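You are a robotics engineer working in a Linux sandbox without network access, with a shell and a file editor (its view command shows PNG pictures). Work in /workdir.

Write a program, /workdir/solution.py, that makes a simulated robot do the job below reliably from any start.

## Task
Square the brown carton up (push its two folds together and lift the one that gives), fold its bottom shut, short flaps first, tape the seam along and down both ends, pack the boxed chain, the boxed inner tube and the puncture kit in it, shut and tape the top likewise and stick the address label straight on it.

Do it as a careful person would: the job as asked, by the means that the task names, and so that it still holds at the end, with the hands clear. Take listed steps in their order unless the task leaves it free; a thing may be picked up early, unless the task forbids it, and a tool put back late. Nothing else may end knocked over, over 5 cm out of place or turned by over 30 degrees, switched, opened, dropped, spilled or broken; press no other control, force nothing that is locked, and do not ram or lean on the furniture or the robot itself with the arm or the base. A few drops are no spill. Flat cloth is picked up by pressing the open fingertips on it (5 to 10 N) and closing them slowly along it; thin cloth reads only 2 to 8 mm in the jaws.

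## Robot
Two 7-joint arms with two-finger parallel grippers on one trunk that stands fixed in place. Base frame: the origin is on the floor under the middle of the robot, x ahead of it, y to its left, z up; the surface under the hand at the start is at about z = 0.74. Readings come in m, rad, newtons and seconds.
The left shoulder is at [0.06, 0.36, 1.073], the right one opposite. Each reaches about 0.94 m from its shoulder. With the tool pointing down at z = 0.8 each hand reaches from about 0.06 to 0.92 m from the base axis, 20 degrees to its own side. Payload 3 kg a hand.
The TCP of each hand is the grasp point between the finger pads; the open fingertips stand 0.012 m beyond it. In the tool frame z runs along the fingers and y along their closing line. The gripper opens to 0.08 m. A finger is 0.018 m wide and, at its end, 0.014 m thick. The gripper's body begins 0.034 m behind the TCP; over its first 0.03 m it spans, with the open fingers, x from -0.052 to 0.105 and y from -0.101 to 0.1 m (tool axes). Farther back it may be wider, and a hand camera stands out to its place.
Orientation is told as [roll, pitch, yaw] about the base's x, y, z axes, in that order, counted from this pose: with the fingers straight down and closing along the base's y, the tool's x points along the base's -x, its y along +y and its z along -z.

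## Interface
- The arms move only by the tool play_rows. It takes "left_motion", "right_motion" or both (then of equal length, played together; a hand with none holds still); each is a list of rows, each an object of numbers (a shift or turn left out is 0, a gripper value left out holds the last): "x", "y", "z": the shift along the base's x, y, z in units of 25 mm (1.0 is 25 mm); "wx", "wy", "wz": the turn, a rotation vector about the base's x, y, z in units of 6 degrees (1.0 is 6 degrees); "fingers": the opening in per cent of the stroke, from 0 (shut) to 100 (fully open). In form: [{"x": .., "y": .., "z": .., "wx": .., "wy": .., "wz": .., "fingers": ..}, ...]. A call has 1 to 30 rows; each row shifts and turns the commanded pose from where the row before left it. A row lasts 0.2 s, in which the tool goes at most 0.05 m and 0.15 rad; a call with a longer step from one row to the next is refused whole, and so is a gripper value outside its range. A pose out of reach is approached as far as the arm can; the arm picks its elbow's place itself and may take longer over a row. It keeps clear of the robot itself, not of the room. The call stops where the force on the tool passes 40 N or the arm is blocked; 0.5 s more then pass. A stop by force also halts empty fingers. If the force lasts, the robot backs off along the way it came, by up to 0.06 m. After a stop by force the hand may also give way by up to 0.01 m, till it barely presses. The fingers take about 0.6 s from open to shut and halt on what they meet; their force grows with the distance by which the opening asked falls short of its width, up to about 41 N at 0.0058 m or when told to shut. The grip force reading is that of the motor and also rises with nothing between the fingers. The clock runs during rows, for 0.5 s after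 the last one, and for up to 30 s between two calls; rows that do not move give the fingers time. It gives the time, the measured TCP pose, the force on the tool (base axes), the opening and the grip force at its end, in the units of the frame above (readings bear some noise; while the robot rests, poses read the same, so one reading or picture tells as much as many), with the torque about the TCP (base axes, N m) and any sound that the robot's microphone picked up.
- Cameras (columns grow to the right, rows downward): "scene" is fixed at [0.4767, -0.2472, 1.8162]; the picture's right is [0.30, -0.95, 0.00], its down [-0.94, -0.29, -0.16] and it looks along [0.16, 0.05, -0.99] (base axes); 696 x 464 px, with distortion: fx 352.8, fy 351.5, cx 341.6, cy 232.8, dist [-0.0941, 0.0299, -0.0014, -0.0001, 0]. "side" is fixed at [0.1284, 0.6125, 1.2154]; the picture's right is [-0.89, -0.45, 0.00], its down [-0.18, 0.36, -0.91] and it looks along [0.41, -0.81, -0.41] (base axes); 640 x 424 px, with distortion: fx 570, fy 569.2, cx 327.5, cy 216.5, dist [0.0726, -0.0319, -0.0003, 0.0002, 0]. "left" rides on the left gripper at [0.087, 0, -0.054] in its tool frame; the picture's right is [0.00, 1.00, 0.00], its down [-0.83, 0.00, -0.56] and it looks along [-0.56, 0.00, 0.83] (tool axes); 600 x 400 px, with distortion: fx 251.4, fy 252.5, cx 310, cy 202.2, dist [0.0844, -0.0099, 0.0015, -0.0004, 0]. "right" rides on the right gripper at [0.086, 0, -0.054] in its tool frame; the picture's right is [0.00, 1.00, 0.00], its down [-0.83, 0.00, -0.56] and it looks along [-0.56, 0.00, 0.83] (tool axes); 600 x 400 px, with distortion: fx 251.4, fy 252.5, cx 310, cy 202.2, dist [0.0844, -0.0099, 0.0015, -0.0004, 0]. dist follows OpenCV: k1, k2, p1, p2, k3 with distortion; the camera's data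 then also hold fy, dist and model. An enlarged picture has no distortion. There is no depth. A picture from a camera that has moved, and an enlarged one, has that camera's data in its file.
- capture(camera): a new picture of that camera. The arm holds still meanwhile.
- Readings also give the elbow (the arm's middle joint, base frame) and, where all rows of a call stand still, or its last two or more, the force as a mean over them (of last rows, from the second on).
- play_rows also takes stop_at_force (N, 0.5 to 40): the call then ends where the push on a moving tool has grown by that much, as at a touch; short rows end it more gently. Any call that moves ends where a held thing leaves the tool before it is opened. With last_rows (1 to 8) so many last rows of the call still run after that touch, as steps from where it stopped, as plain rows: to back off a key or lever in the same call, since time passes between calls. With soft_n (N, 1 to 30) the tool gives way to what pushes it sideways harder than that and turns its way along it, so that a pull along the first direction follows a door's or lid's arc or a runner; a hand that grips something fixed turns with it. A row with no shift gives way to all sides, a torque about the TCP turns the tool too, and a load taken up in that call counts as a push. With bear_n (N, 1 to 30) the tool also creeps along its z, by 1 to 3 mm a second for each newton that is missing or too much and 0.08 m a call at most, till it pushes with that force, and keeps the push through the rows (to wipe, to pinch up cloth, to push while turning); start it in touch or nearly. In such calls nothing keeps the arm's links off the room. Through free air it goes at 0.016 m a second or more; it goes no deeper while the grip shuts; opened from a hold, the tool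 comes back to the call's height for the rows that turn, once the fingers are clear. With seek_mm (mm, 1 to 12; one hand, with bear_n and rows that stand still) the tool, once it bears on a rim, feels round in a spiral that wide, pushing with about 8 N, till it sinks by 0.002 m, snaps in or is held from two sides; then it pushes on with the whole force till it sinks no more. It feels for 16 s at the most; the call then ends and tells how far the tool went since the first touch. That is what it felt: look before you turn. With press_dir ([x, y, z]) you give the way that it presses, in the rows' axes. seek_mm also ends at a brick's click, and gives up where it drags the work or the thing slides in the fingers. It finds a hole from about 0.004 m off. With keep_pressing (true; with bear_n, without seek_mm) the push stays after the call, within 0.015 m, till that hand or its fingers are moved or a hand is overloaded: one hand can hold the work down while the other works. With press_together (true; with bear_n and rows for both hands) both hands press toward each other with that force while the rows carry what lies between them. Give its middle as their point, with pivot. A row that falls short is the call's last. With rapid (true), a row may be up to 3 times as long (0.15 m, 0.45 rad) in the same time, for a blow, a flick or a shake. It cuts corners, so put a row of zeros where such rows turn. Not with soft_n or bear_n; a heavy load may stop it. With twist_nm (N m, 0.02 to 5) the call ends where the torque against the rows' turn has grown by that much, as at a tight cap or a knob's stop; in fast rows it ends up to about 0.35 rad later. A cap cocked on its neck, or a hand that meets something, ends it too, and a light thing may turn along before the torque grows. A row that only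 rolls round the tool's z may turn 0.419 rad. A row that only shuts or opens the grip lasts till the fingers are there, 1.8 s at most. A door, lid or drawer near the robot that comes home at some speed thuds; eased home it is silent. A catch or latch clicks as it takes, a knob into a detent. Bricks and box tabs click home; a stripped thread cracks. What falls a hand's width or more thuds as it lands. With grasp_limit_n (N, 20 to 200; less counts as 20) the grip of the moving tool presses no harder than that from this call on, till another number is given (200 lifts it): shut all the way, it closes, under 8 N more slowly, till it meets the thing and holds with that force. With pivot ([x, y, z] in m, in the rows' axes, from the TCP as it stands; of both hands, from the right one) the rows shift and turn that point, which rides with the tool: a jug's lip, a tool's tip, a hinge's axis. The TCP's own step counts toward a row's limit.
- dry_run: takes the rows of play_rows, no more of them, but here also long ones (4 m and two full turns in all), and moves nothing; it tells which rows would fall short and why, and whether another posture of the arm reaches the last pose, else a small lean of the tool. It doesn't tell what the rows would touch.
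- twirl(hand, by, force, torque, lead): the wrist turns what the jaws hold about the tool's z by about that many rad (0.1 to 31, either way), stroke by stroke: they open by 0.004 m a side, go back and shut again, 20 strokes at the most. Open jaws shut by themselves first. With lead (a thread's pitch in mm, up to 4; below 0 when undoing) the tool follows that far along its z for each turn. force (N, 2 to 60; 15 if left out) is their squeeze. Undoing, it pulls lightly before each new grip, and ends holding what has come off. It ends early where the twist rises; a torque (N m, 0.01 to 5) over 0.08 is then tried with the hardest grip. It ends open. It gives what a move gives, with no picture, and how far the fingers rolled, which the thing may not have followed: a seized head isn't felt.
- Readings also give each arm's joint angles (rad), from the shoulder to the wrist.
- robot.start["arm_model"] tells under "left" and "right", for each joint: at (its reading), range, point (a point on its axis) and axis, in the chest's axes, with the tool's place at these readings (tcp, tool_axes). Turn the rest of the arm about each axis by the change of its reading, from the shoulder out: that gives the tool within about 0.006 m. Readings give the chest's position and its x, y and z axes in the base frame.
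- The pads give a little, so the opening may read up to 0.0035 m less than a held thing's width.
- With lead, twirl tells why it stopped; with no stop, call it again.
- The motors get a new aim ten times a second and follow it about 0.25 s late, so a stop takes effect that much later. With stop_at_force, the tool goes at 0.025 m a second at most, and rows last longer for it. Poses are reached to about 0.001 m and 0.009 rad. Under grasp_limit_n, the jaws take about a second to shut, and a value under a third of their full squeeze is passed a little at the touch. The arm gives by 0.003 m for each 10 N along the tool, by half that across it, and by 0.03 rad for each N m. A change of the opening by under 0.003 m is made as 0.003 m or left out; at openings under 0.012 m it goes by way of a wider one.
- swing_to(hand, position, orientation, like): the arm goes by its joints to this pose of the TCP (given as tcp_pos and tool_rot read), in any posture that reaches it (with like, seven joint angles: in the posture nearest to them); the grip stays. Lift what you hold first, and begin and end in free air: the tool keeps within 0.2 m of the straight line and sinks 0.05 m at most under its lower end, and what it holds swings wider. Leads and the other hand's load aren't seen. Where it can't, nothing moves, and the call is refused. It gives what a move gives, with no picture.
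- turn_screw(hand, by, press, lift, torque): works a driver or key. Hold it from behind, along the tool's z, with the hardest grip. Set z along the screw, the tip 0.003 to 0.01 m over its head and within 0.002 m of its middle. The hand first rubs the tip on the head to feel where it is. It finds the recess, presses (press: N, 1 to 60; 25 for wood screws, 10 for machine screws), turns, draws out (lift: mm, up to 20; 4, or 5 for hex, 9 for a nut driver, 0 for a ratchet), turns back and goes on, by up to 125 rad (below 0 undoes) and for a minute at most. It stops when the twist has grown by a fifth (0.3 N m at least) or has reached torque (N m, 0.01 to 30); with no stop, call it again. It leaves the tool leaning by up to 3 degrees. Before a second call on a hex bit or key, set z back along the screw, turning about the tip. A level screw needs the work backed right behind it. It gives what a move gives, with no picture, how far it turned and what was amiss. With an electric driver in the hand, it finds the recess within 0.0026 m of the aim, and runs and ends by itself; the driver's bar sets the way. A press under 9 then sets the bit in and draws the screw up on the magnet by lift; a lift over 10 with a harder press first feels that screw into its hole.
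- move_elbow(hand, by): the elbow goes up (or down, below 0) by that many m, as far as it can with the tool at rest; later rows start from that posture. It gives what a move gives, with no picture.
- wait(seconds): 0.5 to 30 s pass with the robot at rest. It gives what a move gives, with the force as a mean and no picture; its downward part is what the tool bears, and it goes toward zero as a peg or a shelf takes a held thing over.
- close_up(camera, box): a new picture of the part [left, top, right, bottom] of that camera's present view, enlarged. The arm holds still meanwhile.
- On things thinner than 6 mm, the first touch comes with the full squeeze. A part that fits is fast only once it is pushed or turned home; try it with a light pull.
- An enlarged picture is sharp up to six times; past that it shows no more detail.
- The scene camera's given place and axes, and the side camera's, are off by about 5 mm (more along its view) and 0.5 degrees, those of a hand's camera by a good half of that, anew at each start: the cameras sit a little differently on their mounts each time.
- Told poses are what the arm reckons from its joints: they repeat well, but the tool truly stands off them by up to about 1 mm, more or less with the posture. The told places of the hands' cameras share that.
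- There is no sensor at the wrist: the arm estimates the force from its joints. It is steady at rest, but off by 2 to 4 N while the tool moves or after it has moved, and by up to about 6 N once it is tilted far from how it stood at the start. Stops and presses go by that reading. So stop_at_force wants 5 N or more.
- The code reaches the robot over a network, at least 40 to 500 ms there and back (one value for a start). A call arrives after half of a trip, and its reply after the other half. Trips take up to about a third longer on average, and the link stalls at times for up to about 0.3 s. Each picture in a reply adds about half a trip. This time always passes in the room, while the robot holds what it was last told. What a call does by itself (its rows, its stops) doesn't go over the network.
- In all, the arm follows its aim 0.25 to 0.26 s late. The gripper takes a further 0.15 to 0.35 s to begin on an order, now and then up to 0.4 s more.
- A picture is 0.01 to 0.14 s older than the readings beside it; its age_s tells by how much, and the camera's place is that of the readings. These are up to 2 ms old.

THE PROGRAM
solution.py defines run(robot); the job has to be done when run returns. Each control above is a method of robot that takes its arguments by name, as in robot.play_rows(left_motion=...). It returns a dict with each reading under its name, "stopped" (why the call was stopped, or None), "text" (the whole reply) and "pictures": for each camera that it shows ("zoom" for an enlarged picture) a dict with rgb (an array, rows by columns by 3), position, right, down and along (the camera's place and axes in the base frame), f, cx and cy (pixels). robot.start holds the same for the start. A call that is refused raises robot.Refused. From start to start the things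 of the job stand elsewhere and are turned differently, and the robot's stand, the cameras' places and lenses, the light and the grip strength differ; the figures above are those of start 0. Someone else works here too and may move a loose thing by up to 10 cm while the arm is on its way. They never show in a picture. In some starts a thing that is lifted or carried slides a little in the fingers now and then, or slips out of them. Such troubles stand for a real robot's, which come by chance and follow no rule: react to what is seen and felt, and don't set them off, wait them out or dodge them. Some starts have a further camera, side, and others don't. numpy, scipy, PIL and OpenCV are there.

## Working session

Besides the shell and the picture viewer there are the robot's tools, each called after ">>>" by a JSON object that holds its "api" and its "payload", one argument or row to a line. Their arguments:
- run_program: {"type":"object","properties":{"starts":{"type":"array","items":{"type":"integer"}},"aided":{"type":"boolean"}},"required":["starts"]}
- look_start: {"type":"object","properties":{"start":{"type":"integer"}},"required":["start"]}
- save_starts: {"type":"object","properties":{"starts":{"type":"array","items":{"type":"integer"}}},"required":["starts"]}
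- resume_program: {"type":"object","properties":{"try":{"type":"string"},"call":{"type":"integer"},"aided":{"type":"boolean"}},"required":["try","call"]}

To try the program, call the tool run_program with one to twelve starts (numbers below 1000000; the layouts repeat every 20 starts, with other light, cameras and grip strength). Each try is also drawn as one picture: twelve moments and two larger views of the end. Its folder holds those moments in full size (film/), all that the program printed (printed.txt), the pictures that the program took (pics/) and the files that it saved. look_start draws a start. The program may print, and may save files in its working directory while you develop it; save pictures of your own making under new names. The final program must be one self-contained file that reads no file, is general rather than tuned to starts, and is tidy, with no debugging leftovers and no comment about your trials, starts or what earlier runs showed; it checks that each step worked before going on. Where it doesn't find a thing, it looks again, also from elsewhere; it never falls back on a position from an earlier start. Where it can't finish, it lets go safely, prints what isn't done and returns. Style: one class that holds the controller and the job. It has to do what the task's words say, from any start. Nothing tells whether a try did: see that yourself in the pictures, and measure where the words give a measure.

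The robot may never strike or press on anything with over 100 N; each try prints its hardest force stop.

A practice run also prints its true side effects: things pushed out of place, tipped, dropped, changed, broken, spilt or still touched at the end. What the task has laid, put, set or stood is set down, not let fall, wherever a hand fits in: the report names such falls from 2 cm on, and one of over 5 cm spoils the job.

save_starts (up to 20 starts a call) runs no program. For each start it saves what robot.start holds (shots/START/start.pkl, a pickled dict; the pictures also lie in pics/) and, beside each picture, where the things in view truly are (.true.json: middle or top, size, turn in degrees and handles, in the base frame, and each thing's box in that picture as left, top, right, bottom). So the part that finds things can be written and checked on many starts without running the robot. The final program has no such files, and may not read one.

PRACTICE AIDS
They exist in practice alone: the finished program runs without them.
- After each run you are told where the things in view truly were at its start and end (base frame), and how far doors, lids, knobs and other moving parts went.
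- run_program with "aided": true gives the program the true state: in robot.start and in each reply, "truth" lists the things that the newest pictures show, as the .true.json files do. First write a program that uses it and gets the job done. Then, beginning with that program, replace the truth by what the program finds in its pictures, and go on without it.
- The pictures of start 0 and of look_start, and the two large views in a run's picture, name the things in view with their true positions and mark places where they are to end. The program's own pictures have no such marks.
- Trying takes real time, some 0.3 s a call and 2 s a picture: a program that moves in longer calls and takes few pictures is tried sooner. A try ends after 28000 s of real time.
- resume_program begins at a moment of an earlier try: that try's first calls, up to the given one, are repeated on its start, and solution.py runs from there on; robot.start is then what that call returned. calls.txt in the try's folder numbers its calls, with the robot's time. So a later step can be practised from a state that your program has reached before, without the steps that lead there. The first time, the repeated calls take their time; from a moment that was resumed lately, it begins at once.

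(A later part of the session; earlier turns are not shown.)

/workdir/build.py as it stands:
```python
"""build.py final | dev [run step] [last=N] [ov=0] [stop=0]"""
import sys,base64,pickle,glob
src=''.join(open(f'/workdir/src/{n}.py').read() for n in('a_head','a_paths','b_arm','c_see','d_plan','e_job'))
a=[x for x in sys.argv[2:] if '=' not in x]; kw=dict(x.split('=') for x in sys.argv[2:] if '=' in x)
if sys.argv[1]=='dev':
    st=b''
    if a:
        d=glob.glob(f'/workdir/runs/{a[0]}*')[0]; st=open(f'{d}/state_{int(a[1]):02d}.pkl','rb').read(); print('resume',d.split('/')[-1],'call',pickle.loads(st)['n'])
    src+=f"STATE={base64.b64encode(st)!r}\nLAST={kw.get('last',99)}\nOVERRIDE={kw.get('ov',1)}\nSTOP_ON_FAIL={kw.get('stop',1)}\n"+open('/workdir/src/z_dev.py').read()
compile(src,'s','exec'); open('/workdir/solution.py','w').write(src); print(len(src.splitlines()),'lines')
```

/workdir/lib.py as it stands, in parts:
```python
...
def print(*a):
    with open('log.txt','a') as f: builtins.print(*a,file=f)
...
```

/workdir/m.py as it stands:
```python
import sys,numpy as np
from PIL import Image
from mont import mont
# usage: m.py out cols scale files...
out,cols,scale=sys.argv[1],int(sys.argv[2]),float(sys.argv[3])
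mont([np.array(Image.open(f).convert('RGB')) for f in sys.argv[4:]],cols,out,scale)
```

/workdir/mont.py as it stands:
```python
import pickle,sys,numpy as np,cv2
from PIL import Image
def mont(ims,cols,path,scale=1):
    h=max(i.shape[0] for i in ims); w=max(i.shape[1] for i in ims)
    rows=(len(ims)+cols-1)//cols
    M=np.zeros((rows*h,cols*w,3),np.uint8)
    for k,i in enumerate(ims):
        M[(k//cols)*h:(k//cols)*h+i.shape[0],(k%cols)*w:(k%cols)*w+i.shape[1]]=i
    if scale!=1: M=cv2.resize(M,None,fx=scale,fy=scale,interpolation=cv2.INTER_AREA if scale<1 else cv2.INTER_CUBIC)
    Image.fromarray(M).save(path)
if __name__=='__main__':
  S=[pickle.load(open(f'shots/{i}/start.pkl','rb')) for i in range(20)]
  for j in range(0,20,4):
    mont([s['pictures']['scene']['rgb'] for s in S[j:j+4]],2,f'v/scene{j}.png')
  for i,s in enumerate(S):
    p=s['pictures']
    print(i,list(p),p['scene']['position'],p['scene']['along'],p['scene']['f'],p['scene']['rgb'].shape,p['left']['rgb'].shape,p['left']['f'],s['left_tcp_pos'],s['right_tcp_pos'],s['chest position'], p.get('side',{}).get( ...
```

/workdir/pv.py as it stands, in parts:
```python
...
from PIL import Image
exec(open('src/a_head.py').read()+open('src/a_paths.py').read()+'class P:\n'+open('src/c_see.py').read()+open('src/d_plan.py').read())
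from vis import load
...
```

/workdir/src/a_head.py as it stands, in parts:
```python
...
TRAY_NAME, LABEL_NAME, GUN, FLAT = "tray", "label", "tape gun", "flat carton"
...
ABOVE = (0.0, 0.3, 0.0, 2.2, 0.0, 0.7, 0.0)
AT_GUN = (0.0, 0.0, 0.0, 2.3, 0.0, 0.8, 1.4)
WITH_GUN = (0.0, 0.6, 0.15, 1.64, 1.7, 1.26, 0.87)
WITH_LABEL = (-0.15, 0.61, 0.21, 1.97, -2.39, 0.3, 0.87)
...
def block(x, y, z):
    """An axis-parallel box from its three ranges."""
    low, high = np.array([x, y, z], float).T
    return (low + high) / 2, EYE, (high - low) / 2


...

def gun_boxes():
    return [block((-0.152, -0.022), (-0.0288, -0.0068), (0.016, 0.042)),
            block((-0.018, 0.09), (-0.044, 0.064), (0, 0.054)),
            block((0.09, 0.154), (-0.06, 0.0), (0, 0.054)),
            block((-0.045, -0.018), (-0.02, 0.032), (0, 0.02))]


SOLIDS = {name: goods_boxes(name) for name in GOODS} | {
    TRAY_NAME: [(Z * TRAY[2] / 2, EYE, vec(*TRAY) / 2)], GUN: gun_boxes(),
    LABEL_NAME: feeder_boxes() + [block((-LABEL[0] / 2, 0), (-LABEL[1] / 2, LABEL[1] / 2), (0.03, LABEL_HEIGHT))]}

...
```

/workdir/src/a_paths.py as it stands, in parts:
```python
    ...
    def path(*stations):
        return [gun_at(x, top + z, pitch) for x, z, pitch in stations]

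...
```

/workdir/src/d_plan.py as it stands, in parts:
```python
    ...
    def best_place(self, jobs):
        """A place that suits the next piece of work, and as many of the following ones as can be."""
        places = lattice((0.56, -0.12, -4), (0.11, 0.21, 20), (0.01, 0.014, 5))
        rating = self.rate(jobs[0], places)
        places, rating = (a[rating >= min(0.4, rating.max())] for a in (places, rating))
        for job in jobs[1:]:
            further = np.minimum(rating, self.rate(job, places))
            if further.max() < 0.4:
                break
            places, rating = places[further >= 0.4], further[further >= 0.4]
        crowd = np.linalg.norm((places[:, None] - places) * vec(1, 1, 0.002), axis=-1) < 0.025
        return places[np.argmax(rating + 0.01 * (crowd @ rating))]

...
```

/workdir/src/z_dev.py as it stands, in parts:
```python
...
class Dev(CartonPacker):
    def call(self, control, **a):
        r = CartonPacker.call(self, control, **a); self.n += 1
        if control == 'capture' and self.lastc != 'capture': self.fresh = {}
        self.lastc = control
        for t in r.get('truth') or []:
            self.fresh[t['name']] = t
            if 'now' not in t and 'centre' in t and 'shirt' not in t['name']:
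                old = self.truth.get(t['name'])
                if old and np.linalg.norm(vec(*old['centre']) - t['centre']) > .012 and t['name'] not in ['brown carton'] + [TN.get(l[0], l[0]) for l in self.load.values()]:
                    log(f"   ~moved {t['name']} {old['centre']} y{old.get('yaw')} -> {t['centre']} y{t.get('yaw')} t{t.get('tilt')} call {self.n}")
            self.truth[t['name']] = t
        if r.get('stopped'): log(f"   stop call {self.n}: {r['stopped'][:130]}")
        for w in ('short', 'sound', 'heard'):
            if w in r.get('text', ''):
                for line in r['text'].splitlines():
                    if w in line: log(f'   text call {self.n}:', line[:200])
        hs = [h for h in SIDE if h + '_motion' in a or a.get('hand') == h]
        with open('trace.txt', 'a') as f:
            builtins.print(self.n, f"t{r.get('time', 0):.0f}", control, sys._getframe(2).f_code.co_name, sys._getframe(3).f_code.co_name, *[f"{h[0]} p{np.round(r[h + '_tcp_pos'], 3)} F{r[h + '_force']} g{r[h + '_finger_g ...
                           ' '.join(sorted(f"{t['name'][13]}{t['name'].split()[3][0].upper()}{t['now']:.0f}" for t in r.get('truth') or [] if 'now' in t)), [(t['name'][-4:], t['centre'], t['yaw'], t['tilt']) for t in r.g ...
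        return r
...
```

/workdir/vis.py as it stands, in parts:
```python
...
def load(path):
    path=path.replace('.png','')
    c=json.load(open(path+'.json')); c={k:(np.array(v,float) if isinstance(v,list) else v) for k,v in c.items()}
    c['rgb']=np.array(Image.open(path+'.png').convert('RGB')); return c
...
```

```bash
cd /workdir && cat src/e_job.py
```

```text
    # ------------------------------------------------------------------- looking

    def photos(self, hands=SIDE):
        return [self.develop(hand, self.call("capture", camera=hand)["pictures"][hand]) for hand in hands]

    def carton(self):
        return [placed(self.place, box) for box in (flat_boxes() if self.stance == FLAT else carton_boxes(self.stance, self.angles))]

    def watch(self, turn=0):
        """Pictures of the carton from its two sides."""
        target = origin(self.place) + Z * CEILING[self.stance] / 2.2
        self.travel(both(lambda s: lookout(target, 25 + turn + 90 * s)))
        return self.photos()

    def match_carton(self, views, stance, guess, angles, free, reach):
        """Fit the carton's place and the free ones of its angles; gives place, angles and quality."""
        def quality(index, value):
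            trial = np.where(np.arange(5) == index, value, angles)
            return self.score(views, shape(carton_boxes(stance, trial)), place[None], 0.001, others)[0]

        others, angles = self.obstacles(), angles.copy()
        place, best = self.fit(views, shape(carton_boxes(stance, angles)), guess, reach, 5 + 170 * reach, others)
        for spans in ((45, 45, 45, 45, 24), (6, 6, 6, 6, 3))[:2 * bool(free)]:
            for index in free:
                values = angles[index] + np.linspace(-1, 1, 7 + spans[index] // 3) * spans[index]
                angles[index] = max(values, key=lambda v: quality(index, v) - 0.0002 * abs(v - angles[index]))
            place, best = self.fit(views, shape(carton_boxes(stance, angles)), place, 0.005, 2, others)
        return place, angles, best

    def find_carton(self, *free, stances=()):
        """Measure the carton. free are the angles that may have changed; stances, how else it may stand."""
        for turn in (0, -35, 30):
            views = self.watch(turn)
            for reach in (0.018, 0.13):
                fits = {stance: self.match_carton(views, stance, self.place + (0, 0, spin), self.angles, free, reach)
                        for stance, spin in ((self.stance, 0), *stances)}
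                stance = max(fits, key=lambda s: fits[s][2])
                if fits[stance][2] > CARTON_FIT:
                    self.stance, (self.place, self.angles, _) = stance, fits[stance]
                    return views
        raise Failure("the carton is not to be seen")

    def locate(self, name, hand):
        """Find a thing from where the hand is, or else from elsewhere; tells whether it has moved."""
        before = self.things[name]
        for bearing in (None, 180, 180 + 70 * -SIDE[hand]):
            if bearing is not None:
                self.travel({hand: lookout(origin(before), bearing, 0.12, 0.34)})
            place = self.recognise(name, self.photos([hand]), before)
            if place is not None:
                self.things[name] = place
                return bearing is not None or np.linalg.norm((place - before) * vec(1, 1, 0.002)) > 0.015
        raise Failure(f"the {name} is not to be seen")

    def survey(self, attempt):
        """Look over the table, check the cameras against each other and find all the things."""
        def viewpoint(x, y, z, yaw, tilt):
            def pose(s):
                axes = down(-s * yaw) @ rot(Y, tilt)
                return vec(x - 0.04 * attempt, s * (y + 0.04 * attempt) - 0.13, z) - axes @ CAMERA, axes, STROKE
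            return both(pose)

        views = []
        for spot in ((0.60, 0.29, 1.15, 0, 34), (0.64, 0.36, 1.10, 80, 34), (0.73, 0.29, 1.12, 150, 15), (0.56, 0.36, 1.05, 90, 0)):
            self.travel(viewpoint(*spot))
            views += self.photos()
        if not self.calibrate(views):
            raise Failure("the pictures have too little in common")
        self.read_table(views)
        self.things = {}
        for name in (KIT, TUBE, CHAIN, TRAY_NAME, GUN, LABEL_NAME, FLAT):
            goods = [self.things[n] for n in GOODS if n in self.things]
            hint = vec(self.edge + 0.2, {GUN: -0.5, LABEL_NAME: -0.3, FLAT: -0.15}.get(name, 0.2), -90 * (name == GUN))
            place = self.recognise(name, views, np.mean(goods, 0) if goods and name in (*GOODS, TRAY_NAME) else hint)
            if place is None:
                raise Failure(f"the {name} is not to be seen")
            self.things[name] = place
        self.place = self.things.pop(FLAT)

    # ----------------------------------------------------------- moving the carton

    def bring(self, goal, hands, **options):
        """Move hands that have hold of the carton so that it comes to another place."""
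        hold = {hand: (*seen_from(self.place, self.aim[hand]), None) for hand in hands}
        path = [key_at(place, hold) for place in np.linspace(self.place, goal, 7)]
        self.move(path[:1] * 3 * ("bear_n" in options) + path[1:], **options)
        self.place = vec(*goal)

    def drag(self, goal):
        self.travel(dragging(0.03), self.place)
        self.move([dragging(0.012)], self.place, 0.006)
        self.bring(goal, SIDE, speed=0.008, turn=0.04, bear_n=7)

    def pinch_and_carry(self, goal, key):
        """Carry the open carton by its upright flaps."""
        self.travel(key_at(self.place, raised(key, 0.045)) | ({} if "left" in key else parked("left")))
        self.gently([key], self.place)
        self.grip(key, 0)
        if any(abs(self.gap(hand) - BOARD) > 0.003 for hand in key):
            raise Failure("a flap was missed")
        self.step({hand: Z * 0.008 for hand in key})
        self.bring(goal, key, speed=0.015)
        self.step({hand: Z * -0.0075 for hand in key}, speed=0.004)
        self.grip(key, 0.04)

    def squeeze(self, path):
        """Close both hands on the carton and make sure that they bear on it."""
        before = self.force("left") - self.force("right")
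        self.move(path, self.place, 0.005)
        if (self.force("left") - self.force("right") - before) @ rot(Z, self.place[2]) @ Y < 6:
            raise Failure("the hands found no hold on the carton")

    def clamp_and_carry(self, goal):
        """Carry the carton between the fingertips of both hands."""
        def key(spare, lift=0.0):
            return clamping(Z * (HINGE[self.stance] - 0.03 + lift), (WIDTH + BOARD) / 2 + spare, 35, -10)

        self.travel(key(0.02), self.place)
        self.squeeze([key(-0.005)])
        self.move([key(-0.005, 0.01)], self.place, 0.006)
        self.bring(goal, SIDE, speed=0.015, turn=0.06)
        self.move([key(-0.005), key(0.025)], self.place, 0.005)

    def carry(self, goal):
        """Take the carton elsewhere in the way that its state allows, and look where it has come to be."""
        if self.stance == FLAT:
            self.drag(goal)
            return self.find_flat()
        if self.stance == "upright" and max(self.angles[:2]) < 20:
            self.pinch_and_carry(goal, pinching_ends(0.04))
        elif self.stance == "inverted" and max(self.angles[2:4]) < 20:
            side = 1 if self.place[2] < -50 else -1
            self.pinch_and_carry(goal - (0, 0, 180 * (side > 0)),
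                                 {"right": (vec(0, side * WIDTH / 2, 0.228), down(90 + 90 * side), 0.04)})
            self.place[2] = wrap(self.place[2], 0, 180)
        else:
            self.clamp_and_carry(goal)
        self.find_carton()

    def make_room(self, *jobs):
        """Move the carton if its place does not suit the next piece of work; gives the best way to do that work."""
        for _ in range(3):
            rating = self.rate(jobs[0], self.place[None])[0] if abs(self.place[2]) < 50 else -9
            if rating > 0.15:
                break
            goal = self.best_place(jobs)
            if self.rate(jobs[0], goal[None])[0] < rating + 0.2:
                break
            self.carry(goal)
        if self.rate(jobs[0], self.place[None])[0] < -0.4:
            raise Failure("there is no room to work")
        return self.best_way(jobs[0])

    def best_way(self, job):
        return max(job, key=lambda way: self.rate(job[way], self.place[None])[0]) if isinstance(job, dict) else None

    def tumble(self, paths, stance, shift=0.0, spin=0.0):
        """Turn the carton by a quarter between both hands."""
        approach, squeeze, turn, land, release = paths
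        before = self.stance
        self.travel(approach[0], self.place)
        self.move(approach[1:], self.place)
        self.squeeze(squeeze)
        self.move(turn, self.place, 0.015, 0.08)
        self.move(land, self.place, 0.004)
        self.move(release, self.place, 0.008)
        self.place, self.stance = shifted(self.place, shift, 0, spin), stance
        if stance == "upright":
            self.angles = np.zeros(5)
        self.find_carton(4)

    # ------------------------------------------------------------------- the job

    def find_flat(self):
        for height in (0.15, 0.26):
            self.travel(raised(at_folds(0.15, -0.15), height), self.place)
            place = self.recognise(FLAT, self.photos(), self.place)
            if place is not None:
                self.place = place
                return
        raise Failure("the flat carton is not to be seen")

    def square_up(self, attempt):
        """Push the two folds together, lift the one that gives, and bend the walls past square."""
        fold = FOLDS / 2
        self.find_flat()
        self.make_room(self.squaring_ways())
        beside = at_folds(fold + 0.007, -fold - 0.007)
        self.travel(raised(beside, 0.025), self.place)
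        self.gently([beside], self.place)
        self.move([at_folds(fold - 0.001, -fold - 0.007)], self.place, 0.004)
        if not self.move([{"right": at_folds(0, 0.015 - fold)["right"]}], self.place, 0.002, stop_at_force=8):
            raise Failure("the folds were not between the hands")
        left, right = ((p + axes @ vec(-0.009, 0, 0.012))[1] for p, axes in (seen_from(self.place, self.pose(hand)) for hand in SIDE))
        start, bend, ease = squaring(left, left - right)
        self.move(start + bend, self.place, 0.01, 0.06)
        self.pause(4)
        self.move(ease, self.place, 0.01, 0.06)
        self.place, self.stance, self.angles = shifted(self.place, 0, left - fold - 0.025), "lying", vec(0, 0, 0, 0, -9)
        self.find_carton(4)
        if abs(self.angles[4]) > 25:
            raise Failure("the carton did not stay open")

    def stand_up(self, attempt):
        swing, skew = self.best_way(self.standing_ways()), self.angles[4]
        self.angles[4] = -2
        self.tumble(standing_up(swing, skew), "inverted", spin=-90)

    def fold_short_flaps(self, attempt):
        """Bend the short flaps well in, so that they stay near the level."""
        bottom = self.stance == "inverted"
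        if not bottom:
            self.make_room(*self.closing_jobs())
        yaws = (90, 90) if self.place[2] < -50 else (-90, 90)
        arc = [(0, 0.05), (15, 0.05), (30, 0.05), (45, 0.04), (60, 0.04), (75, 0.032), (90, 0.032), (105, 0.032), (120, 0.032),
               (135, 0.036)] + [(144, 0.039), (153, 0.04)] * bottom
        self.travel(short_fold(self.stance, 0, 0.1, 0.012, yaws), self.place)
        self.move([short_fold(self.stance, 0, 0.05, 0.012, yaws)] + [short_fold(self.stance, a, r, 0, yaws) for a, r in arc], self.place)
        self.pause(9)
        self.move([short_fold(self.stance, a, 0.03, 0.005, yaws) for a in range(arc[-1][0] - 15, 59, -15)], self.place)
        self.angles[:2] = 92 if bottom else 80
        self.find_carton(0, 1)
        if min(self.angles[:2]) < (83 if bottom else 65):
            raise Failure("the short flaps did not stay in")

    def set_long_flaps(self, arc):
        """Press the long flaps shut, so that they stay half way."""
        self.move([long_fold(self.stance, a, r) for a, r in arc], self.place)
        self.pause(9)
        self.move([long_fold(self.stance, a, 0.05, 0.005) for a in (75, 60, 45, 30)], self.place)
        self.angles[:4] = (92, 92, 51, 51) if self.stance == "inverted" else (88, 88, 37, 37)
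        self.find_carton(2, 3)
        if min(self.angles[2:4]) < 27:
            raise Failure("the long flaps did not stay in")

    def fold_long_bottom_flaps(self, attempt):
        self.make_room(self.taping_job("inverted"), self.turning_job())
        self.travel(long_fold("inverted", 0, 0.11, 0.02), self.place)
        self.move([long_fold("inverted", 0, 0.055, 0.015)], self.place)
        self.set_long_flaps([(0, 0.055), (15, 0.055), (30, 0.052), (45, 0.052), (60, 0.05), (75, 0.05), (85, 0.05), (92, 0.05)])

    def fold_long_top_flaps(self, attempt):
        """The right hand holds the short flaps down till the left long flap lies over them."""
        def hold(height):
            return {"right": holding(0, -0.05, height, flank(-1, 18))}

        self.make_room(*self.closing_jobs())
        left, right = scooping("left"), scooping("right")
        self.travel(left[0] | hold(0.17), self.place)
        self.move([left[1] | hold(0.12), left[2] | hold(0.089)] + left[3:], self.place)
        self.move([hold(0.16)] + right[:2], self.place, 0.025)
        self.move(right[2:], self.place)
        self.set_long_flaps([(75, 0.05), (85, 0.05), (93, 0.05)])

    def take(self, name, key, width, limit):
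        """Shut a hand that hovers over a thing on it, and lift it clear."""
        (hand, (position, axes, _)), = key.items()
        self.move([raised(key, 0.035)], self.things[name], 0.025)
        self.gently([key], self.things[name])
        self.grip([hand], 0, limit)
        if abs(self.gap(hand) - width + 0.001) > 0.005:
            raise Failure(f"the {name} was missed")
        self.load[hand] = name, (position, axes)
        self.move([raised(key, 0.04)], self.things[name])

    def put_back(self, hand):
        """Set down what a hand holds where it was taken from."""
        name, (position, axes) = self.load[hand]
        key = {hand: (position, axes, None)}
        self.travel(raised(key, 0.018), self.things[name], speed=0.035)
        self.move([raised(key, -0.006)], self.things[name], 0.004, stop_at_force=6)
        self.grip([hand], self.gap(hand) + 0.02)
        del self.load[hand]
        self.step({hand: Z * 0.06}, speed=0.025)

    def tape(self, attempt):
        """Run the tape up the far end, along the seam and down the near end, while the left hand holds the flaps."""
        def hold(height, opening):
            return {"left": holding(-0.06, 0, top + height, rot(Y, -30) @ down(0), opening)}

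        def steady(y, height):
            return {"left": holding(0, y, top + height, flank(1, 40))}

        top = HINGE[self.stance] + BOARD / 2
        paths, grasp = taping(top), {"right": (GUN_GRIP, down(0), 0.05)}
        self.make_room(self.taping_job(self.stance), self.turning_job() if self.stance == "inverted" else self.labelling_job())
        self.travel(key_at(self.place, hold(0.08, STROKE)) | key_at(self.things[GUN], raised(grasp, 0.14)))
        self.move([hold(0.03, STROKE), hold(-0.005, 0.062)], self.place, 0.008)
        while self.locate(GUN, "right"):
            self.travel(raised(grasp, 0.14), self.things[GUN])
        self.take(GUN, grasp, 0.023, 200)
        self.travel(paths.near_end[0], self.place, top + 0.02, 0.035)
        self.move(paths.near_end[1:], self.place, 0.02)
        self.move(paths.rise, self.place, 0.005)
        self.move(paths.first_half, self.place, 0.009)
        self.move([raised(hold(0, None), 0.03)], self.place, 0.01)
        position, axes, _ = hold(0.06, None)["left"]
        self.move([{"left": (position + vec(-0.03, 0.17, 0), axes, None)}, steady(0.17, 0.05), steady(0.06, 0.02)], self.place, 0.035, 0.14)
        self.move([steady(0.06, -0.003)], self.place, 0.006)
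        self.move(paths.second_half, self.place, 0.012, 0.08)
        self.move(paths.descent, self.place, 0.005)
        self.move(paths.cut, self.place, 0.006, 0.06)
        self.move(paths.away, self.place, 0.03)
        self.move([steady(0.06, 0.03), steady(0.2, 0.13)], self.place, 0.025)
        self.put_back("right")
        self.angles[:4] = 90
        self.find_carton(2, 3)
        if min(self.angles[2:4]) < 80:
            raise Failure("the tape does not hold the flaps")

    def turn_onto_end(self, attempt):
        self.make_room(self.turning_job())
        self.tumble(turning_over()[0], "on end")

    def turn_upright(self, attempt):
        self.tumble(turning_over()[1], "upright", 0.03)

    def closing_jobs(self):
        return self.shutting_job(), self.taping_job("upright"), self.labelling_job()

    def packing_jobs(self):
        return (*(self.packing_ways(name) for name in GOODS if name in self.things), *self.closing_jobs())

    def splay(self, attempt):
        """Bend the long top flaps outward, so that a hand fits into the carton."""
        self.make_room(self.splaying_job(), *self.packing_jobs())
        out, back = splaying()
        self.travel(out[0], self.place)
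        self.move(out[1:], self.place)
        self.pause(9)
        self.move(back, self.place)
        self.angles[2:4] = -79
        self.find_carton(2, 3)
        if max(self.angles[2:4]) > -66:
            raise Failure("the long flaps did not stay out")

    def pack(self, name, attempt):
        for tries in range(4):
            hand, yaw = self.make_room(*self.packing_jobs())
            grasp, goal = grasping(name, hand, yaw), lowering(name, hand)
            if name == TUBE and not tries:
                self.spread_goods(hand)
            self.travel(key_at(self.things[name], raised(grasp, 0.15)) | parked(other(hand)))
            if not self.locate(name, hand):
                break
        else:
            raise Failure(f"the {name} does not stay in its place")
        self.take(name, grasp, GOODS[name][1], 25)
        self.travel(raised(goal, 0.11), self.place, speed=0.035)
        self.move([raised(goal, 0.025)], self.place, 0.015)
        self.move([goal], self.place, 0.005, stop_at_force=9)
        self.grip([hand], GOODS[name][1] + 0.009)
        del self.load[hand], self.things[name]
        self.step({hand: Z * 0.04}, speed=0.01)
        self.find_carton()

    def spread_goods(self, hand):
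        """Part the two flat things in the carton, to make a bed for the tall one."""
        key = {hand: (vec(0.003, 0, 0.033), lowering(TUBE, hand)[hand][1], 0)}
        self.travel(key_at(self.place, raised(key, 0.03)) | parked(other(hand)))
        if not self.move([key], self.place, 0.005, stop_at_force=8):
            self.grip([hand], 0.0385)
            self.grip([hand], 0.016)

    def stick_label(self, attempt):
        top, peel = HINGE["upright"] + BOARD / 2, peeling()
        self.make_room(self.labelling_job())
        self.travel({"right": lookout(origin(self.things[LABEL_NAME]) + Z * LABEL_HEIGHT, 200, 0.08, 0.22)} | parked("left"), ceiling=0.13)
        self.locate(LABEL_NAME, "right")
        self.swing("right", placed(self.things[LABEL_NAME], raised(peel[0], 0.16)["right"]), WITH_LABEL)
        self.move(peel[:1], self.things[LABEL_NAME], 0.025)
        self.move(peel[1:], self.things[LABEL_NAME], 0.006)
        self.grip(["right"], 0)
        self.move([{"right": (peel[-1]["right"][0] + shift, peel[-1]["right"][1], None)}
                   for shift in (Z * 0.02, vec(0.01, 0, 0.06), vec(0.01, 0, 0.13))], self.things[LABEL_NAME], 0.008)
        lay = laying(top)
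        self.move(lay[:1], self.place, 0.025)
        self.move(lay[1:], self.place, 0.005)
        self.grip(["right"], 0.012)
        position, axes, _ = lay[-1]["right"]
        self.move([{"right": (position + shift, axes, None)} for shift in (vec(-0.015, 0, 0.001), vec(-0.04, 0, 0.003))], self.place, 0.005)
        self.step({"right": Z * 0.17}, speed=0.03)
        self.swing("right", placed(self.place, (vec(0, -0.1, 0.28), down(60))), BESIDE)

    def press_label(self, attempt):
        top = HINGE["upright"] + BOARD / 2
        views = self.find_carton()
        label, quality = self.fit(views, shape(label_boxes(top)), shifted(self.place, -0.007, -0.036), 0.04, 15)
        print("label", label, self.place, quality)
        if quality < 0.3:
            raise Failure("the label does not lie on the carton")
        dabs = [{"right": (vec(x, 0, top + z), down(0), 0.03)} for x in (0.04, 0, -0.04) for z in (0.022, 0.0095, 0.0095, 0.022)]
        self.travel(key_at(label, dabs[0]) | parked("left"), ceiling=0.13)
        self.move(dabs[1:], label, 0.006)
        self.travel(parked("right"))

    def let_go(self):
        """Put down what the hands hold and take them clear of the work."""
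        for hand in SIDE:
            self.aim[hand] = self.pose(hand)
            if hand in self.load and self.gap(hand) > 0.01:
                self.put_back(hand)
            elif self.gap(hand) < 0.03:
                self.grip([hand], 0.03)
            self.load.pop(hand, None)
        self.step({hand: self.pose(hand)[1] @ vec(0.01, 0, -0.015) + Z * 0.01 for hand in SIDE})
        self.travel(parked("left") | parked("right"), ceiling=CEILING["inverted"])

    def steps(self):
        return [("find the things", self.survey),
                ("square the carton up", self.square_up),
                ("stand it on its top", self.stand_up),
                ("fold the short bottom flaps", self.fold_short_flaps),
                ("fold the long bottom flaps", self.fold_long_bottom_flaps),
                ("tape the bottom", self.tape),
                ("turn it onto its end", self.turn_onto_end),
                ("turn it upright", self.turn_upright),
                ("open the top", self.splay),
                *((f"pack the {name}", functools.partial(self.pack, name)) for name in GOODS),
                ("fold the short top flaps", self.fold_short_flaps),
                ("fold the long top flaps", self.fold_long_top_flaps),
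                ("tape the top", self.tape),
                ("put the label on", self.stick_label),
                ("press the label down", self.press_label)]

    def perform(self, step):
        """Do a step; after a failure, take the hands clear, look again and try anew."""
        for attempt in range(3):
            try:
                return step(attempt)
            except (Failure, self.robot.Refused) as trouble:
                self.let_go()
                if attempt == 2:
                    raise
                if self.stance != FLAT:
                    self.find_carton(0, 1, 2, 3, 4)

    def run(self):
        steps = self.steps()
        for number, (_, step) in enumerate(steps):
            try:
                self.perform(step)
            except (Failure, self.robot.Refused) as trouble:
                print(f"Stopped, since {trouble}. Not done: " + "; ".join(what for what, _ in steps[number:]) + ".")
                return
        print("The carton is packed, taped and labelled.")


def run(robot):
    CartonPacker(robot).run()
```

```bash
cd /workdir && ls runs/046_start0 runs/046_start0/film && cat runs/046_start0/log.txt && cat runs/046_start0/trace.txt && cat runs/046_start0/printed.txt | head
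```

```text
runs/046_start0:
calls.txt
film
film.png
log.txt
pics
printed.txt
rec_015.pkl
solution.py
state_00.pkl
state_01.pkl
trace.txt

runs/046_start0/film:
00_0s.png
01_0s.png
02_7s.png
03_7s.png
04_15s.png
05_15s.png
06_35s.png
07_35s.png
08_40s.png
09_40s.png
10_41s.png
11_41s.png
[0] find the things call 0 t0 real 0
   ~moved folded blue shorts [0.761, -0.71, 0.764] y-89.0 -> [0.767, -0.704, 0.748] y-91.0 t0 call 4
   ~moved folded blue shorts [0.767, -0.704, 0.748] y-91.0 -> [0.761, -0.71, 0.764] y-89.0 t0 call 5
   ~moved folded blue shorts [0.761, -0.71, 0.764] y-89.0 -> [0.767, -0.704, 0.748] y-91.0 t0 call 5
   ~moved folded blue shorts [0.767, -0.704, 0.748] y-91.0 -> [0.761, -0.71, 0.764] y-89.0 t0 call 6
   ~moved folded blue shorts [0.761, -0.71, 0.764] y-89.0 -> [0.767, -0.704, 0.748] y-91.0 t0 call 6
[1] square the carton up call 12 t15 real 30
   rec[15] flat carton (0.496,-0.257,-10.2) q0.31 err [-1.7  1.3 -0.2]
   room 0.34 29
   stop call 16: stopped in row 5 (right hand): the force on the tool passed its limit at 40 N (the readings are from after the stop); the commande
   FAIL Failure('stopped in row 5 (right hand): the force on the tool passed its limit at 40 N (the readings are from after the stop); the commanded pose is now the measured one') ['f:1513', 'square_up:1159', 'travel:598', 'move:545']
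END call 17 t40 real 45
1 t2 play_rows travel survey l p[0.642 0.16  1.057] F[-0.2, 0.1, -0.5] g0.0801 q[0.21 0.66 0.1  1.11 0.12 1.94 0.31] r p[ 0.642 -0.42   1.057] F[-1.6, 0.9, 1.6] g0.0801 q[-0.09  0.54  0.01  1.3  -0.06  1.89 -0.08] bB0 bT0 bW178 fT0 rB-0 [('rton', [0.511, -0.184, 0.742], -100.0, 0)]
2 t0 capture survey f bB0 bT0 bW178 fT0 rB-0 [('rton', [0.511, -0.184, 0.742], -100.0, 0)]
3 t0 capture survey f bB0 bT0 bW178 fT0 rB-0 [('rton', [0.511, -0.184, 0.742], -100.0, 0)]
4 t7 play_rows travel survey l p[0.648 0.189 1.006] F[-2.1, -1.2, -0.3] g0.0801 q[ 0.28  0.47  0.19  1.6  -0.56  1.49 -0.77] r p[ 0.648 -0.449  1.007] F[-2.3, 0.0, 1.2] g0.0801 q[-0.09  0.28  0.1   1.91 -0.67  1.18 -1.05] bT0 bW178 fT0 [('rton', [0.511, -0.184, 0.742], -100.0, 0)]
5 t0 capture survey f bT0 bW178 fT0 [('rton', [0.511, -0.184, 0.742], -100.0, 0)]
6 t0 capture survey f bT0 bW178 fT0 [('rton', [0.511, -0.184, 0.742], -100.0, 0)]
7 t11 play_rows travel survey l p[0.67  0.125 1.046] F[-1.2, -0.8, -0.5] g0.0801 q[ 0.04  0.29  0.4   1.82 -0.4   0.94 -1.98] r p[ 0.669 -0.386  1.045] F[-1.7, -1.5, -0.5] g0.0801 q[-0.26  0.11  0.25  2.07 -0.22  0.75 -2.48] bB0 bT0 bW178 fT0 lT0 [('rton', [0.511, -0.184, 0.742], -100.0, 0)]
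8 t0 capture survey f bB0 bT0 bW178 fT0 lT0 [('rton', [0.511, -0.184, 0.742], -100.0, 0)]
9 t0 capture survey f bB0 bT0 bW178 fT0 lT0 [('rton', [0.511, -0.184, 0.742], -100.0, 0)]
10 t15 play_rows travel survey l p[0.559 0.143 0.997] F[0.5, -0.9, -1.5] g0.0801 q[ 0.04  0.08  0.37  2.18 -0.04  0.88 -1.13] r p[ 0.56  -0.403  0.995] F[-1.2, -2.1, 3.6] g0.0801 q[-0.28 -0.04  0.19  2.33  0.01  0.86 -1.66] bB0 bT0 bW178 fT0 rB-0 [('rton', [0.511, -0.184, 0.742], -100.0, 0)]
11 t0 capture survey f bB0 bT0 bW178 fT0 rB-0 [('rton', [0.511, -0.184, 0.742], -100.0, 0)]
12 t0 capture survey f bB0 bT0 bW178 rB-0 rT-0 rW2 [('rton', [0.511, -0.184, 0.742], -100.0, 0)]
13 t35 play_rows travel find_flat l p[ 0.525 -0.098  0.905] F[-0.4, 0.2, -0.6] g0.0479 q[ 0.33  0.52  0.46  1.87 -0.16  0.72 -0.9 ] r p[ 0.468 -0.413  0.912] F[-1.9, 0.2, 1.9] g0.0479 q[-0.29 -0.12  0.15  2.68  0.16  0.57 -1.67] bB0 bT0 bW178 fB0 lB0 lT0 lW2 rB-0 rT-0 rW2 [('rton', [0.511, -0.184, 0.742], -100.0, 0)]
14 t0 capture find_flat square_up bB0 bT0 bW178 fB0 lB0 lT0 lW2 rB-0 rT-0 rW2 [('rton', [0.511, -0.184, 0.742], -100.0, 0)]
15 t0 capture find_flat square_up bB0 bT0 bW178 fB0 lB0 lT0 lW2 rB-0 rT-0 rW2 [('rton', [0.511, -0.184, 0.742], -100.0, 0)]
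16 t40 play_rows travel square_up l p[ 0.532 -0.057  0.789] F[0.1, 0.6, 0.2] g0.0479 q[ 0.33  0.7   0.38  1.93 -0.24  0.5  -0.93] r p[ 0.462 -0.456  0.798] F[-2.9, 2.8, 6.2] g0.0479 q[-0.33  0.25  0.1   2.66  0.19  0.25 -1.81] bT0 bW178 fB0 lB-0 lT0 lW2 rB1 rT-0 rW2 [('rton', [0.511, -0.184, 0.744], -100.0, 1)]
17 t0 capture perform run bT0 bW178 fB0 lB-0 lT0 lW2 rB1 rT-0 rW2 [('rton', [0.511, -0.184, 0.744], -100.0, 1)]
```

```bash
cd /workdir && python3 m.py /tmp/a.png 2 1 runs/046_start0/film/11_41s.png $(ls runs/046_start0/pics/*.png | tail -3); python3 -c "
import pickle,sys
sys.path.insert(0,'.')
s=pickle.load(open('runs/046_start0/state_01.pkl','rb'))
print(s['things'],s['place'],s['edge']); print({k:(v.get('centre'),v.get('yaw'),v.get('size')) for k,v in s['truth'].items() if 'gun' in k})
print(s['truth']['red tape gun'])
"; cat runs/046_start0/calls.txt | tail -3 | cut -c1-300
```

```text
{'puncture kit': array([ 0.49874199,  0.02959777, -3.8666604 ]), 'boxed inner tube': array([ 0.50930568,  0.18899365, -3.46822929]), 'boxed chain': array([ 0.50402383,  0.10929571, -3.66744485]), 'tray': array([ 0.51302383,  0.11129571, -3.48952137]), 'tape gun': array([  0.46025345,  -0.55997949, -87.95769598]), 'label': array([ 0.71934709, -0.41028813, 14.03623962])} [  0.4963      -0.256      -10.25588713] 0.3420000000000002
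{'red tape gun': ([0.461, -0.561, 0.769], -88.0, [0.307, 0.125, 0.058])}
{'name': 'red tape gun', 'centre': [0.461, -0.561, 0.769], 'size': [0.307, 0.125, 0.058], 'yaw': -88.0, 'tilt': 0, 'foot_top_z': [0.74, 0.798], 'handles': [[0.44, -0.468, 0.769]]}
15 35.7 s capture
16 40.4 s play_rows
17 40.6 s capture
```

View /tmp/a.png

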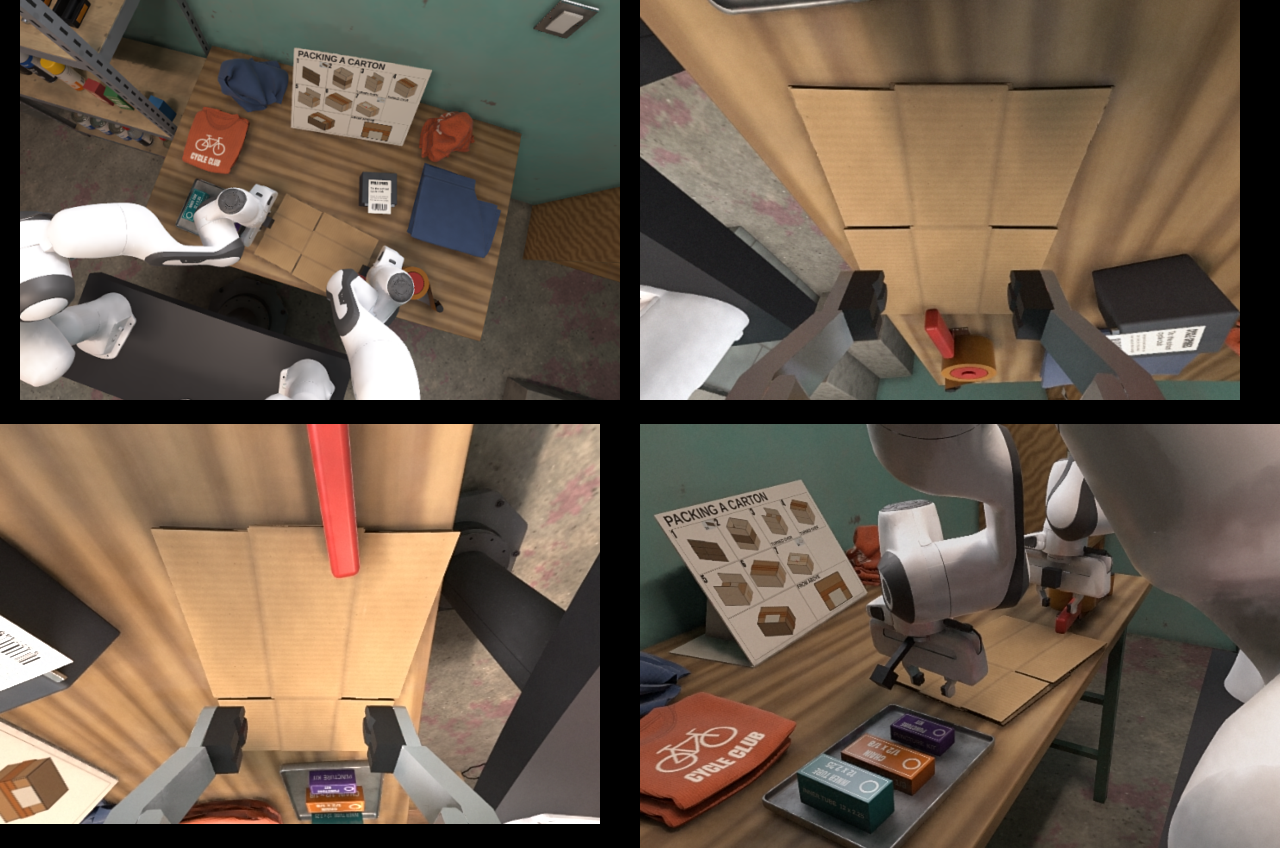

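```bash
cd /workdir && python3 - <<'E'
import re
p='src/a_head.py'; s=open(p).read()
s=s.replace('''def gun_boxes():
    return [block((-0.152, -0.022), (-0.0288, -0.0068), (0.016, 0.042)),''','''def gun_boxes(under_handle=0.016):
    return [block((-0.152, -0.022), (-0.0288, -0.0068), (under_handle, 0.042)),''')
s=s.replace("GUN: gun_boxes(),\n    LABEL_NAME: feeder","GUN: gun_boxes(0),\n    LABEL_NAME: feeder")
s=s.replace("AT_GUN = (0.0, 0.0, 0.0, 2.3, 0.0, 0.8, 1.4)\n","")
open(p,'w').write(s)
p='src/z_dev.py'; s=open(p).read()
s=s.replace("'shirt' not in t['name']","'shirt' not in t['name'] and 'shorts' not in t['name']")
open(p,'w').write(s)
p='src/d_plan.py'; s=open(p).read()
s=s.replace("return places[np.argmax(rating + 0.01 * (crowd @ rating))]","return places[np.argmax(rating + 0.01 * (crowd @ rating) - 0.008 * abs(places[:, 2] + 4))]")
open(p,'w').write(s)
E
grep -n AT_GUN src/*; python3 build.py dev last=4
```

```text
1525 lines
```

>>> {"api": "run_program", "payload": {
  "starts": [0,14],
  "aided": true
}}

```text
start 0: the program ran to its end; ended at 62 s after 25 calls; force stops 1, the hardest at 46 N; side effects: parcel gun is still touched; picture: runs/047_start0/film.png
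truly, at the start (base frame, m): brown carton middle [0.511, -0.184, 0.742], turned -100.0 degrees; boxed chain middle [0.505, 0.109, 0.757], turned -4.0 degrees; brown carton inside top [0.472, -0.177, 0.819], turned -100.0 degrees; boxed inner tube middle [0.51, 0.189, 0.766], turned -4.0 degrees; puncture kit middle [0.499, 0.03, 0.756], turned -4.0 degrees; address label middle [0.719, -0.411, 0.815], turned -76.0 degrees; brown carton back bottom flap middle [0.402, -0.316, 0.751], turned to 0.0 degrees (shut 90.0, open 0.0); brown carton right bottom flap middle [0.399, -0.352, 0.744], turned to -0.0 degrees (shut 90.0, open 0.0); brown carton back wall middle [0.484, -0.331, 0.751], turned to 178.0 degrees (shut 90.0, open 0.0); folded orange t-shirt middle [0.76, 0.207, 0.771], turned -89.0 degrees; brown carton back top flap middle [0.567, -0.346, 0.751], turned to 0.0 degrees (shut 90.0, open 0.0); folded orange t-shirt middle [0.768, 0.212, 0.75], turned -91.0 degrees; order tray middle [0.505, 0.109, 0.747], turned -94.0 degrees; brown carton front bottom flap middle [0.429, -0.169, 0.742], turned to 0.0 degrees (shut 90.0, open 0.0); brown carton left bottom flap middle [0.439, -0.135, 0.749], turned to 0.0 degrees (shut 90.0, open 0.0); brown carton left wall middle [0.517, -0.149, 0.749], turned to 2.0 degrees (shut 90.0, open 0.0)
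truly, at the end (base frame, m): brown carton middle [0.534, -0.164, 0.746], turned -97.0 degrees; boxed chain middle [0.505, 0.109, 0.757], turned -4.0 degrees; brown carton inside top [0.494, -0.162, 0.822], turned -97.0 degrees; boxed inner tube middle [0.51, 0.189, 0.766], turned -4.0 degrees; puncture kit middle [0.499, 0.03, 0.756], turned -4.0 degrees; address label middle [0.719, -0.411, 0.815], turned -76.0 degrees; brown carton left wall middle [0.538, -0.129, 0.753], turned to 2.0 degrees (shut 90.0, open 0.0); brown carton right wall middle [0.513, -0.348, 0.742], turned to 2.0 degrees (shut 90.0, open 0.0); brown carton left bottom flap middle [0.459, -0.12, 0.753], turned to 0.0 degrees (shut 90.0, open 0.0); brown carton left top flap middle [0.617, -0.139, 0.753], turned to 0.0 degrees (shut 90.0, open 0.0); brown carton right top flap middle [0.592, -0.357, 0.742], turned to 0.0 degrees (shut 90.0, open 0.0); brown carton back wall middle [0.517, -0.313, 0.749], turned to 178.0 degrees (shut 90.0, open 0.0); brown carton right bottom flap middle [0.433, -0.339, 0.742], turned to 0.4 degrees (shut 90.0, open 0.0); red tape gun middle [0.476, -0.557, 0.77], turned -98.0 degrees; order tray middle [0.505, 0.109, 0.747], turned -94.0 degrees; brown carton front bottom flap middle [0.451, -0.154, 0.746], turned to 0.1 degrees (shut 90.0, open 0.0)
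truly, parts that move: brown carton back bottom flap turns from 90 (shut) to 0 (open) degrees: 0 at the start, 0 to 0 on the way, 0 at the end; brown carton right bottom flap turns from 90 (shut) to 0 (open) degrees: -0 at the start, -0 to 0.4 on the way, 0.4 at the end; brown carton back wall turns from 90 (shut) to 0 (open) degrees: 178 at the start, 178 to 178 on the way, 178 at the end; brown carton back top flap turns from 90 (shut) to 0 (open) degrees: 0 at the start, 0 to 0 on the way, 0 at the end; brown carton front bottom flap turns from 90 (shut) to 0 (open) degrees: 0 at the start, 0 to 0.1 on the way, 0.1 at the end; brown carton left bottom flap turns from 90 (shut) to 0 (open) degrees: 0 at the start, 0 to 0 on the way, 0 at the end; brown carton left wall turns from 90 (shut) to 0 (open) degrees: 2 at the start, 2 to 2 on the way, 2 at the end; brown carton front top flap turns from 90 (shut) to 0 (open) degrees: 0 at the start, 0 to 0.1 on the way, 0.1 at the end

start 14: the program ran to its end; ended at 209 s after 74 calls; force stops 0; side effects: none; picture: runs/047_start14/film.png
truly, at the start (base frame, m): brown carton middle [0.569, -0.099, 0.742], turned -86.0 degrees; boxed chain middle [0.553, 0.209, 0.757], turned 4.0 degrees; brown carton inside top [0.53, -0.102, 0.819], turned -86.0 degrees; boxed inner tube middle [0.547, 0.289, 0.766], turned 4.0 degrees; puncture kit middle [0.56, 0.129, 0.756], turned 4.0 degrees; address label middle [0.744, -0.305, 0.815], turned -98.0 degrees; brown carton back wall middle [0.579, -0.249, 0.751], turned to 178.0 degrees (shut 90.0, open 0.0); brown carton back top flap middle [0.663, -0.244, 0.751], turned to 0.0 degrees (shut 90.0, open 0.0); brown carton right wall middle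 [0.581, -0.284, 0.744], turned to 2.0 degrees (shut 90.0, open 0.0); brown carton right top flap middle [0.661, -0.279, 0.744], turned to 0.0 degrees (shut 90.0, open 0.0); brown carton back bottom flap middle [0.495, -0.254, 0.751], turned to 0.0 degrees (shut 90.0, open 0.0); order tray middle [0.553, 0.209, 0.747], turned -86.0 degrees; brown carton right bottom flap middle [0.501, -0.289, 0.744], turned to -0.0 degrees (shut 90.0, open 0.0); label feeder middle [0.769, -0.309, 0.777], turned -98.0 degrees; brown carton front top flap middle [0.653, -0.094, 0.742], turned to 0.0 degrees (shut 90.0, open 0.0); brown carton left wall middle [0.567, -0.064, 0.749], turned to 2.0 degrees (shut 90.0, open 0.0)
truly, at the end (base frame, m): brown carton middle [0.606, 0.025, 0.861], turned 170.0 degrees; boxed chain middle [0.553, 0.209, 0.757], turned 4.0 degrees; brown carton inside top [0.593, -0.05, 0.901], turned 170.0 degrees; boxed inner tube middle [0.547, 0.289, 0.766], turned 4.0 degrees; puncture kit middle [0.56, 0.129, 0.756], turned 4.0 degrees; address label middle [0.744, -0.305, 0.815], turned -98.0 degrees; brown carton front bottom flap middle [0.601, -0.004, 0.931], turned to 51.6 degrees (shut 90.0, open 0.0); brown carton back bottom flap middle [0.58, -0.096, 0.931], turned to 51.7 degrees (shut 90.0, open 0.0); brown carton right bottom flap middle [0.517, -0.039, 0.902], turned to 91.6 degrees (shut 90.0, open 0.0); brown carton left bottom flap middle [0.663, -0.061, 0.904], turned to 89.5 degrees (shut 90.0, open 0.0); brown carton back wall middle [0.575, -0.125, 0.861], turned to 92.5 degrees (shut 90.0, open 0.0); brown carton right wall middle [0.48, -0.031, 0.861], turned to 87.5 degrees (shut 90.0, open 0.0); brown carton left wall middle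 [0.701, -0.069, 0.861], turned to 87.5 degrees (shut 90.0, open 0.0); brown carton front top flap middle [0.606, 0.025, 0.778], turned to 0.9 degrees (shut 90.0, open 0.0); brown carton back top flap middle [0.575, -0.125, 0.778], turned to 0.6 degrees (shut 90.0, open 0.0); brown carton right top flap middle [0.48, -0.031, 0.782], turned to 0.0 degrees (shut 90.0, open 0.0)
truly, parts that move: brown carton back wall turns from 90 (shut) to 0 (open) degrees: 178 at the start, 45 to 178 on the way, 92.5 at the end; brown carton back top flap turns from 90 (shut) to 0 (open) degrees: 0 at the start, 0 to 0.6 on the way, 0.6 at the end; brown carton right wall turns from 90 (shut) to 0 (open) degrees: 2 at the start, 2 to 135 on the way, 87.5 at the end; brown carton right top flap turns from 90 (shut) to 0 (open) degrees: 0 at the start, 0 to 0 on the way, 0 at the end; brown carton back bottom flap turns from 90 (shut) to 0 (open) degrees: 0 at the start, -1.9 to 88.5 on the way, 51.7 at the end; brown carton right bottom flap turns from 90 (shut) to 0 (open) degrees: -0 at the start, -0 to 151.7 on the way, 91.6 at the end; brown carton front top flap turns from 90 (shut) to 0 (open) degrees: 0 at the start, 0 to 0.9 on the way, 0.9 at the end; brown carton left wall turns from 90 (shut) to 0 (open) degrees: 2 at the start, 2 to 135 on the way, 87.5 at the end
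The carton is packed, taped and labelled.
```

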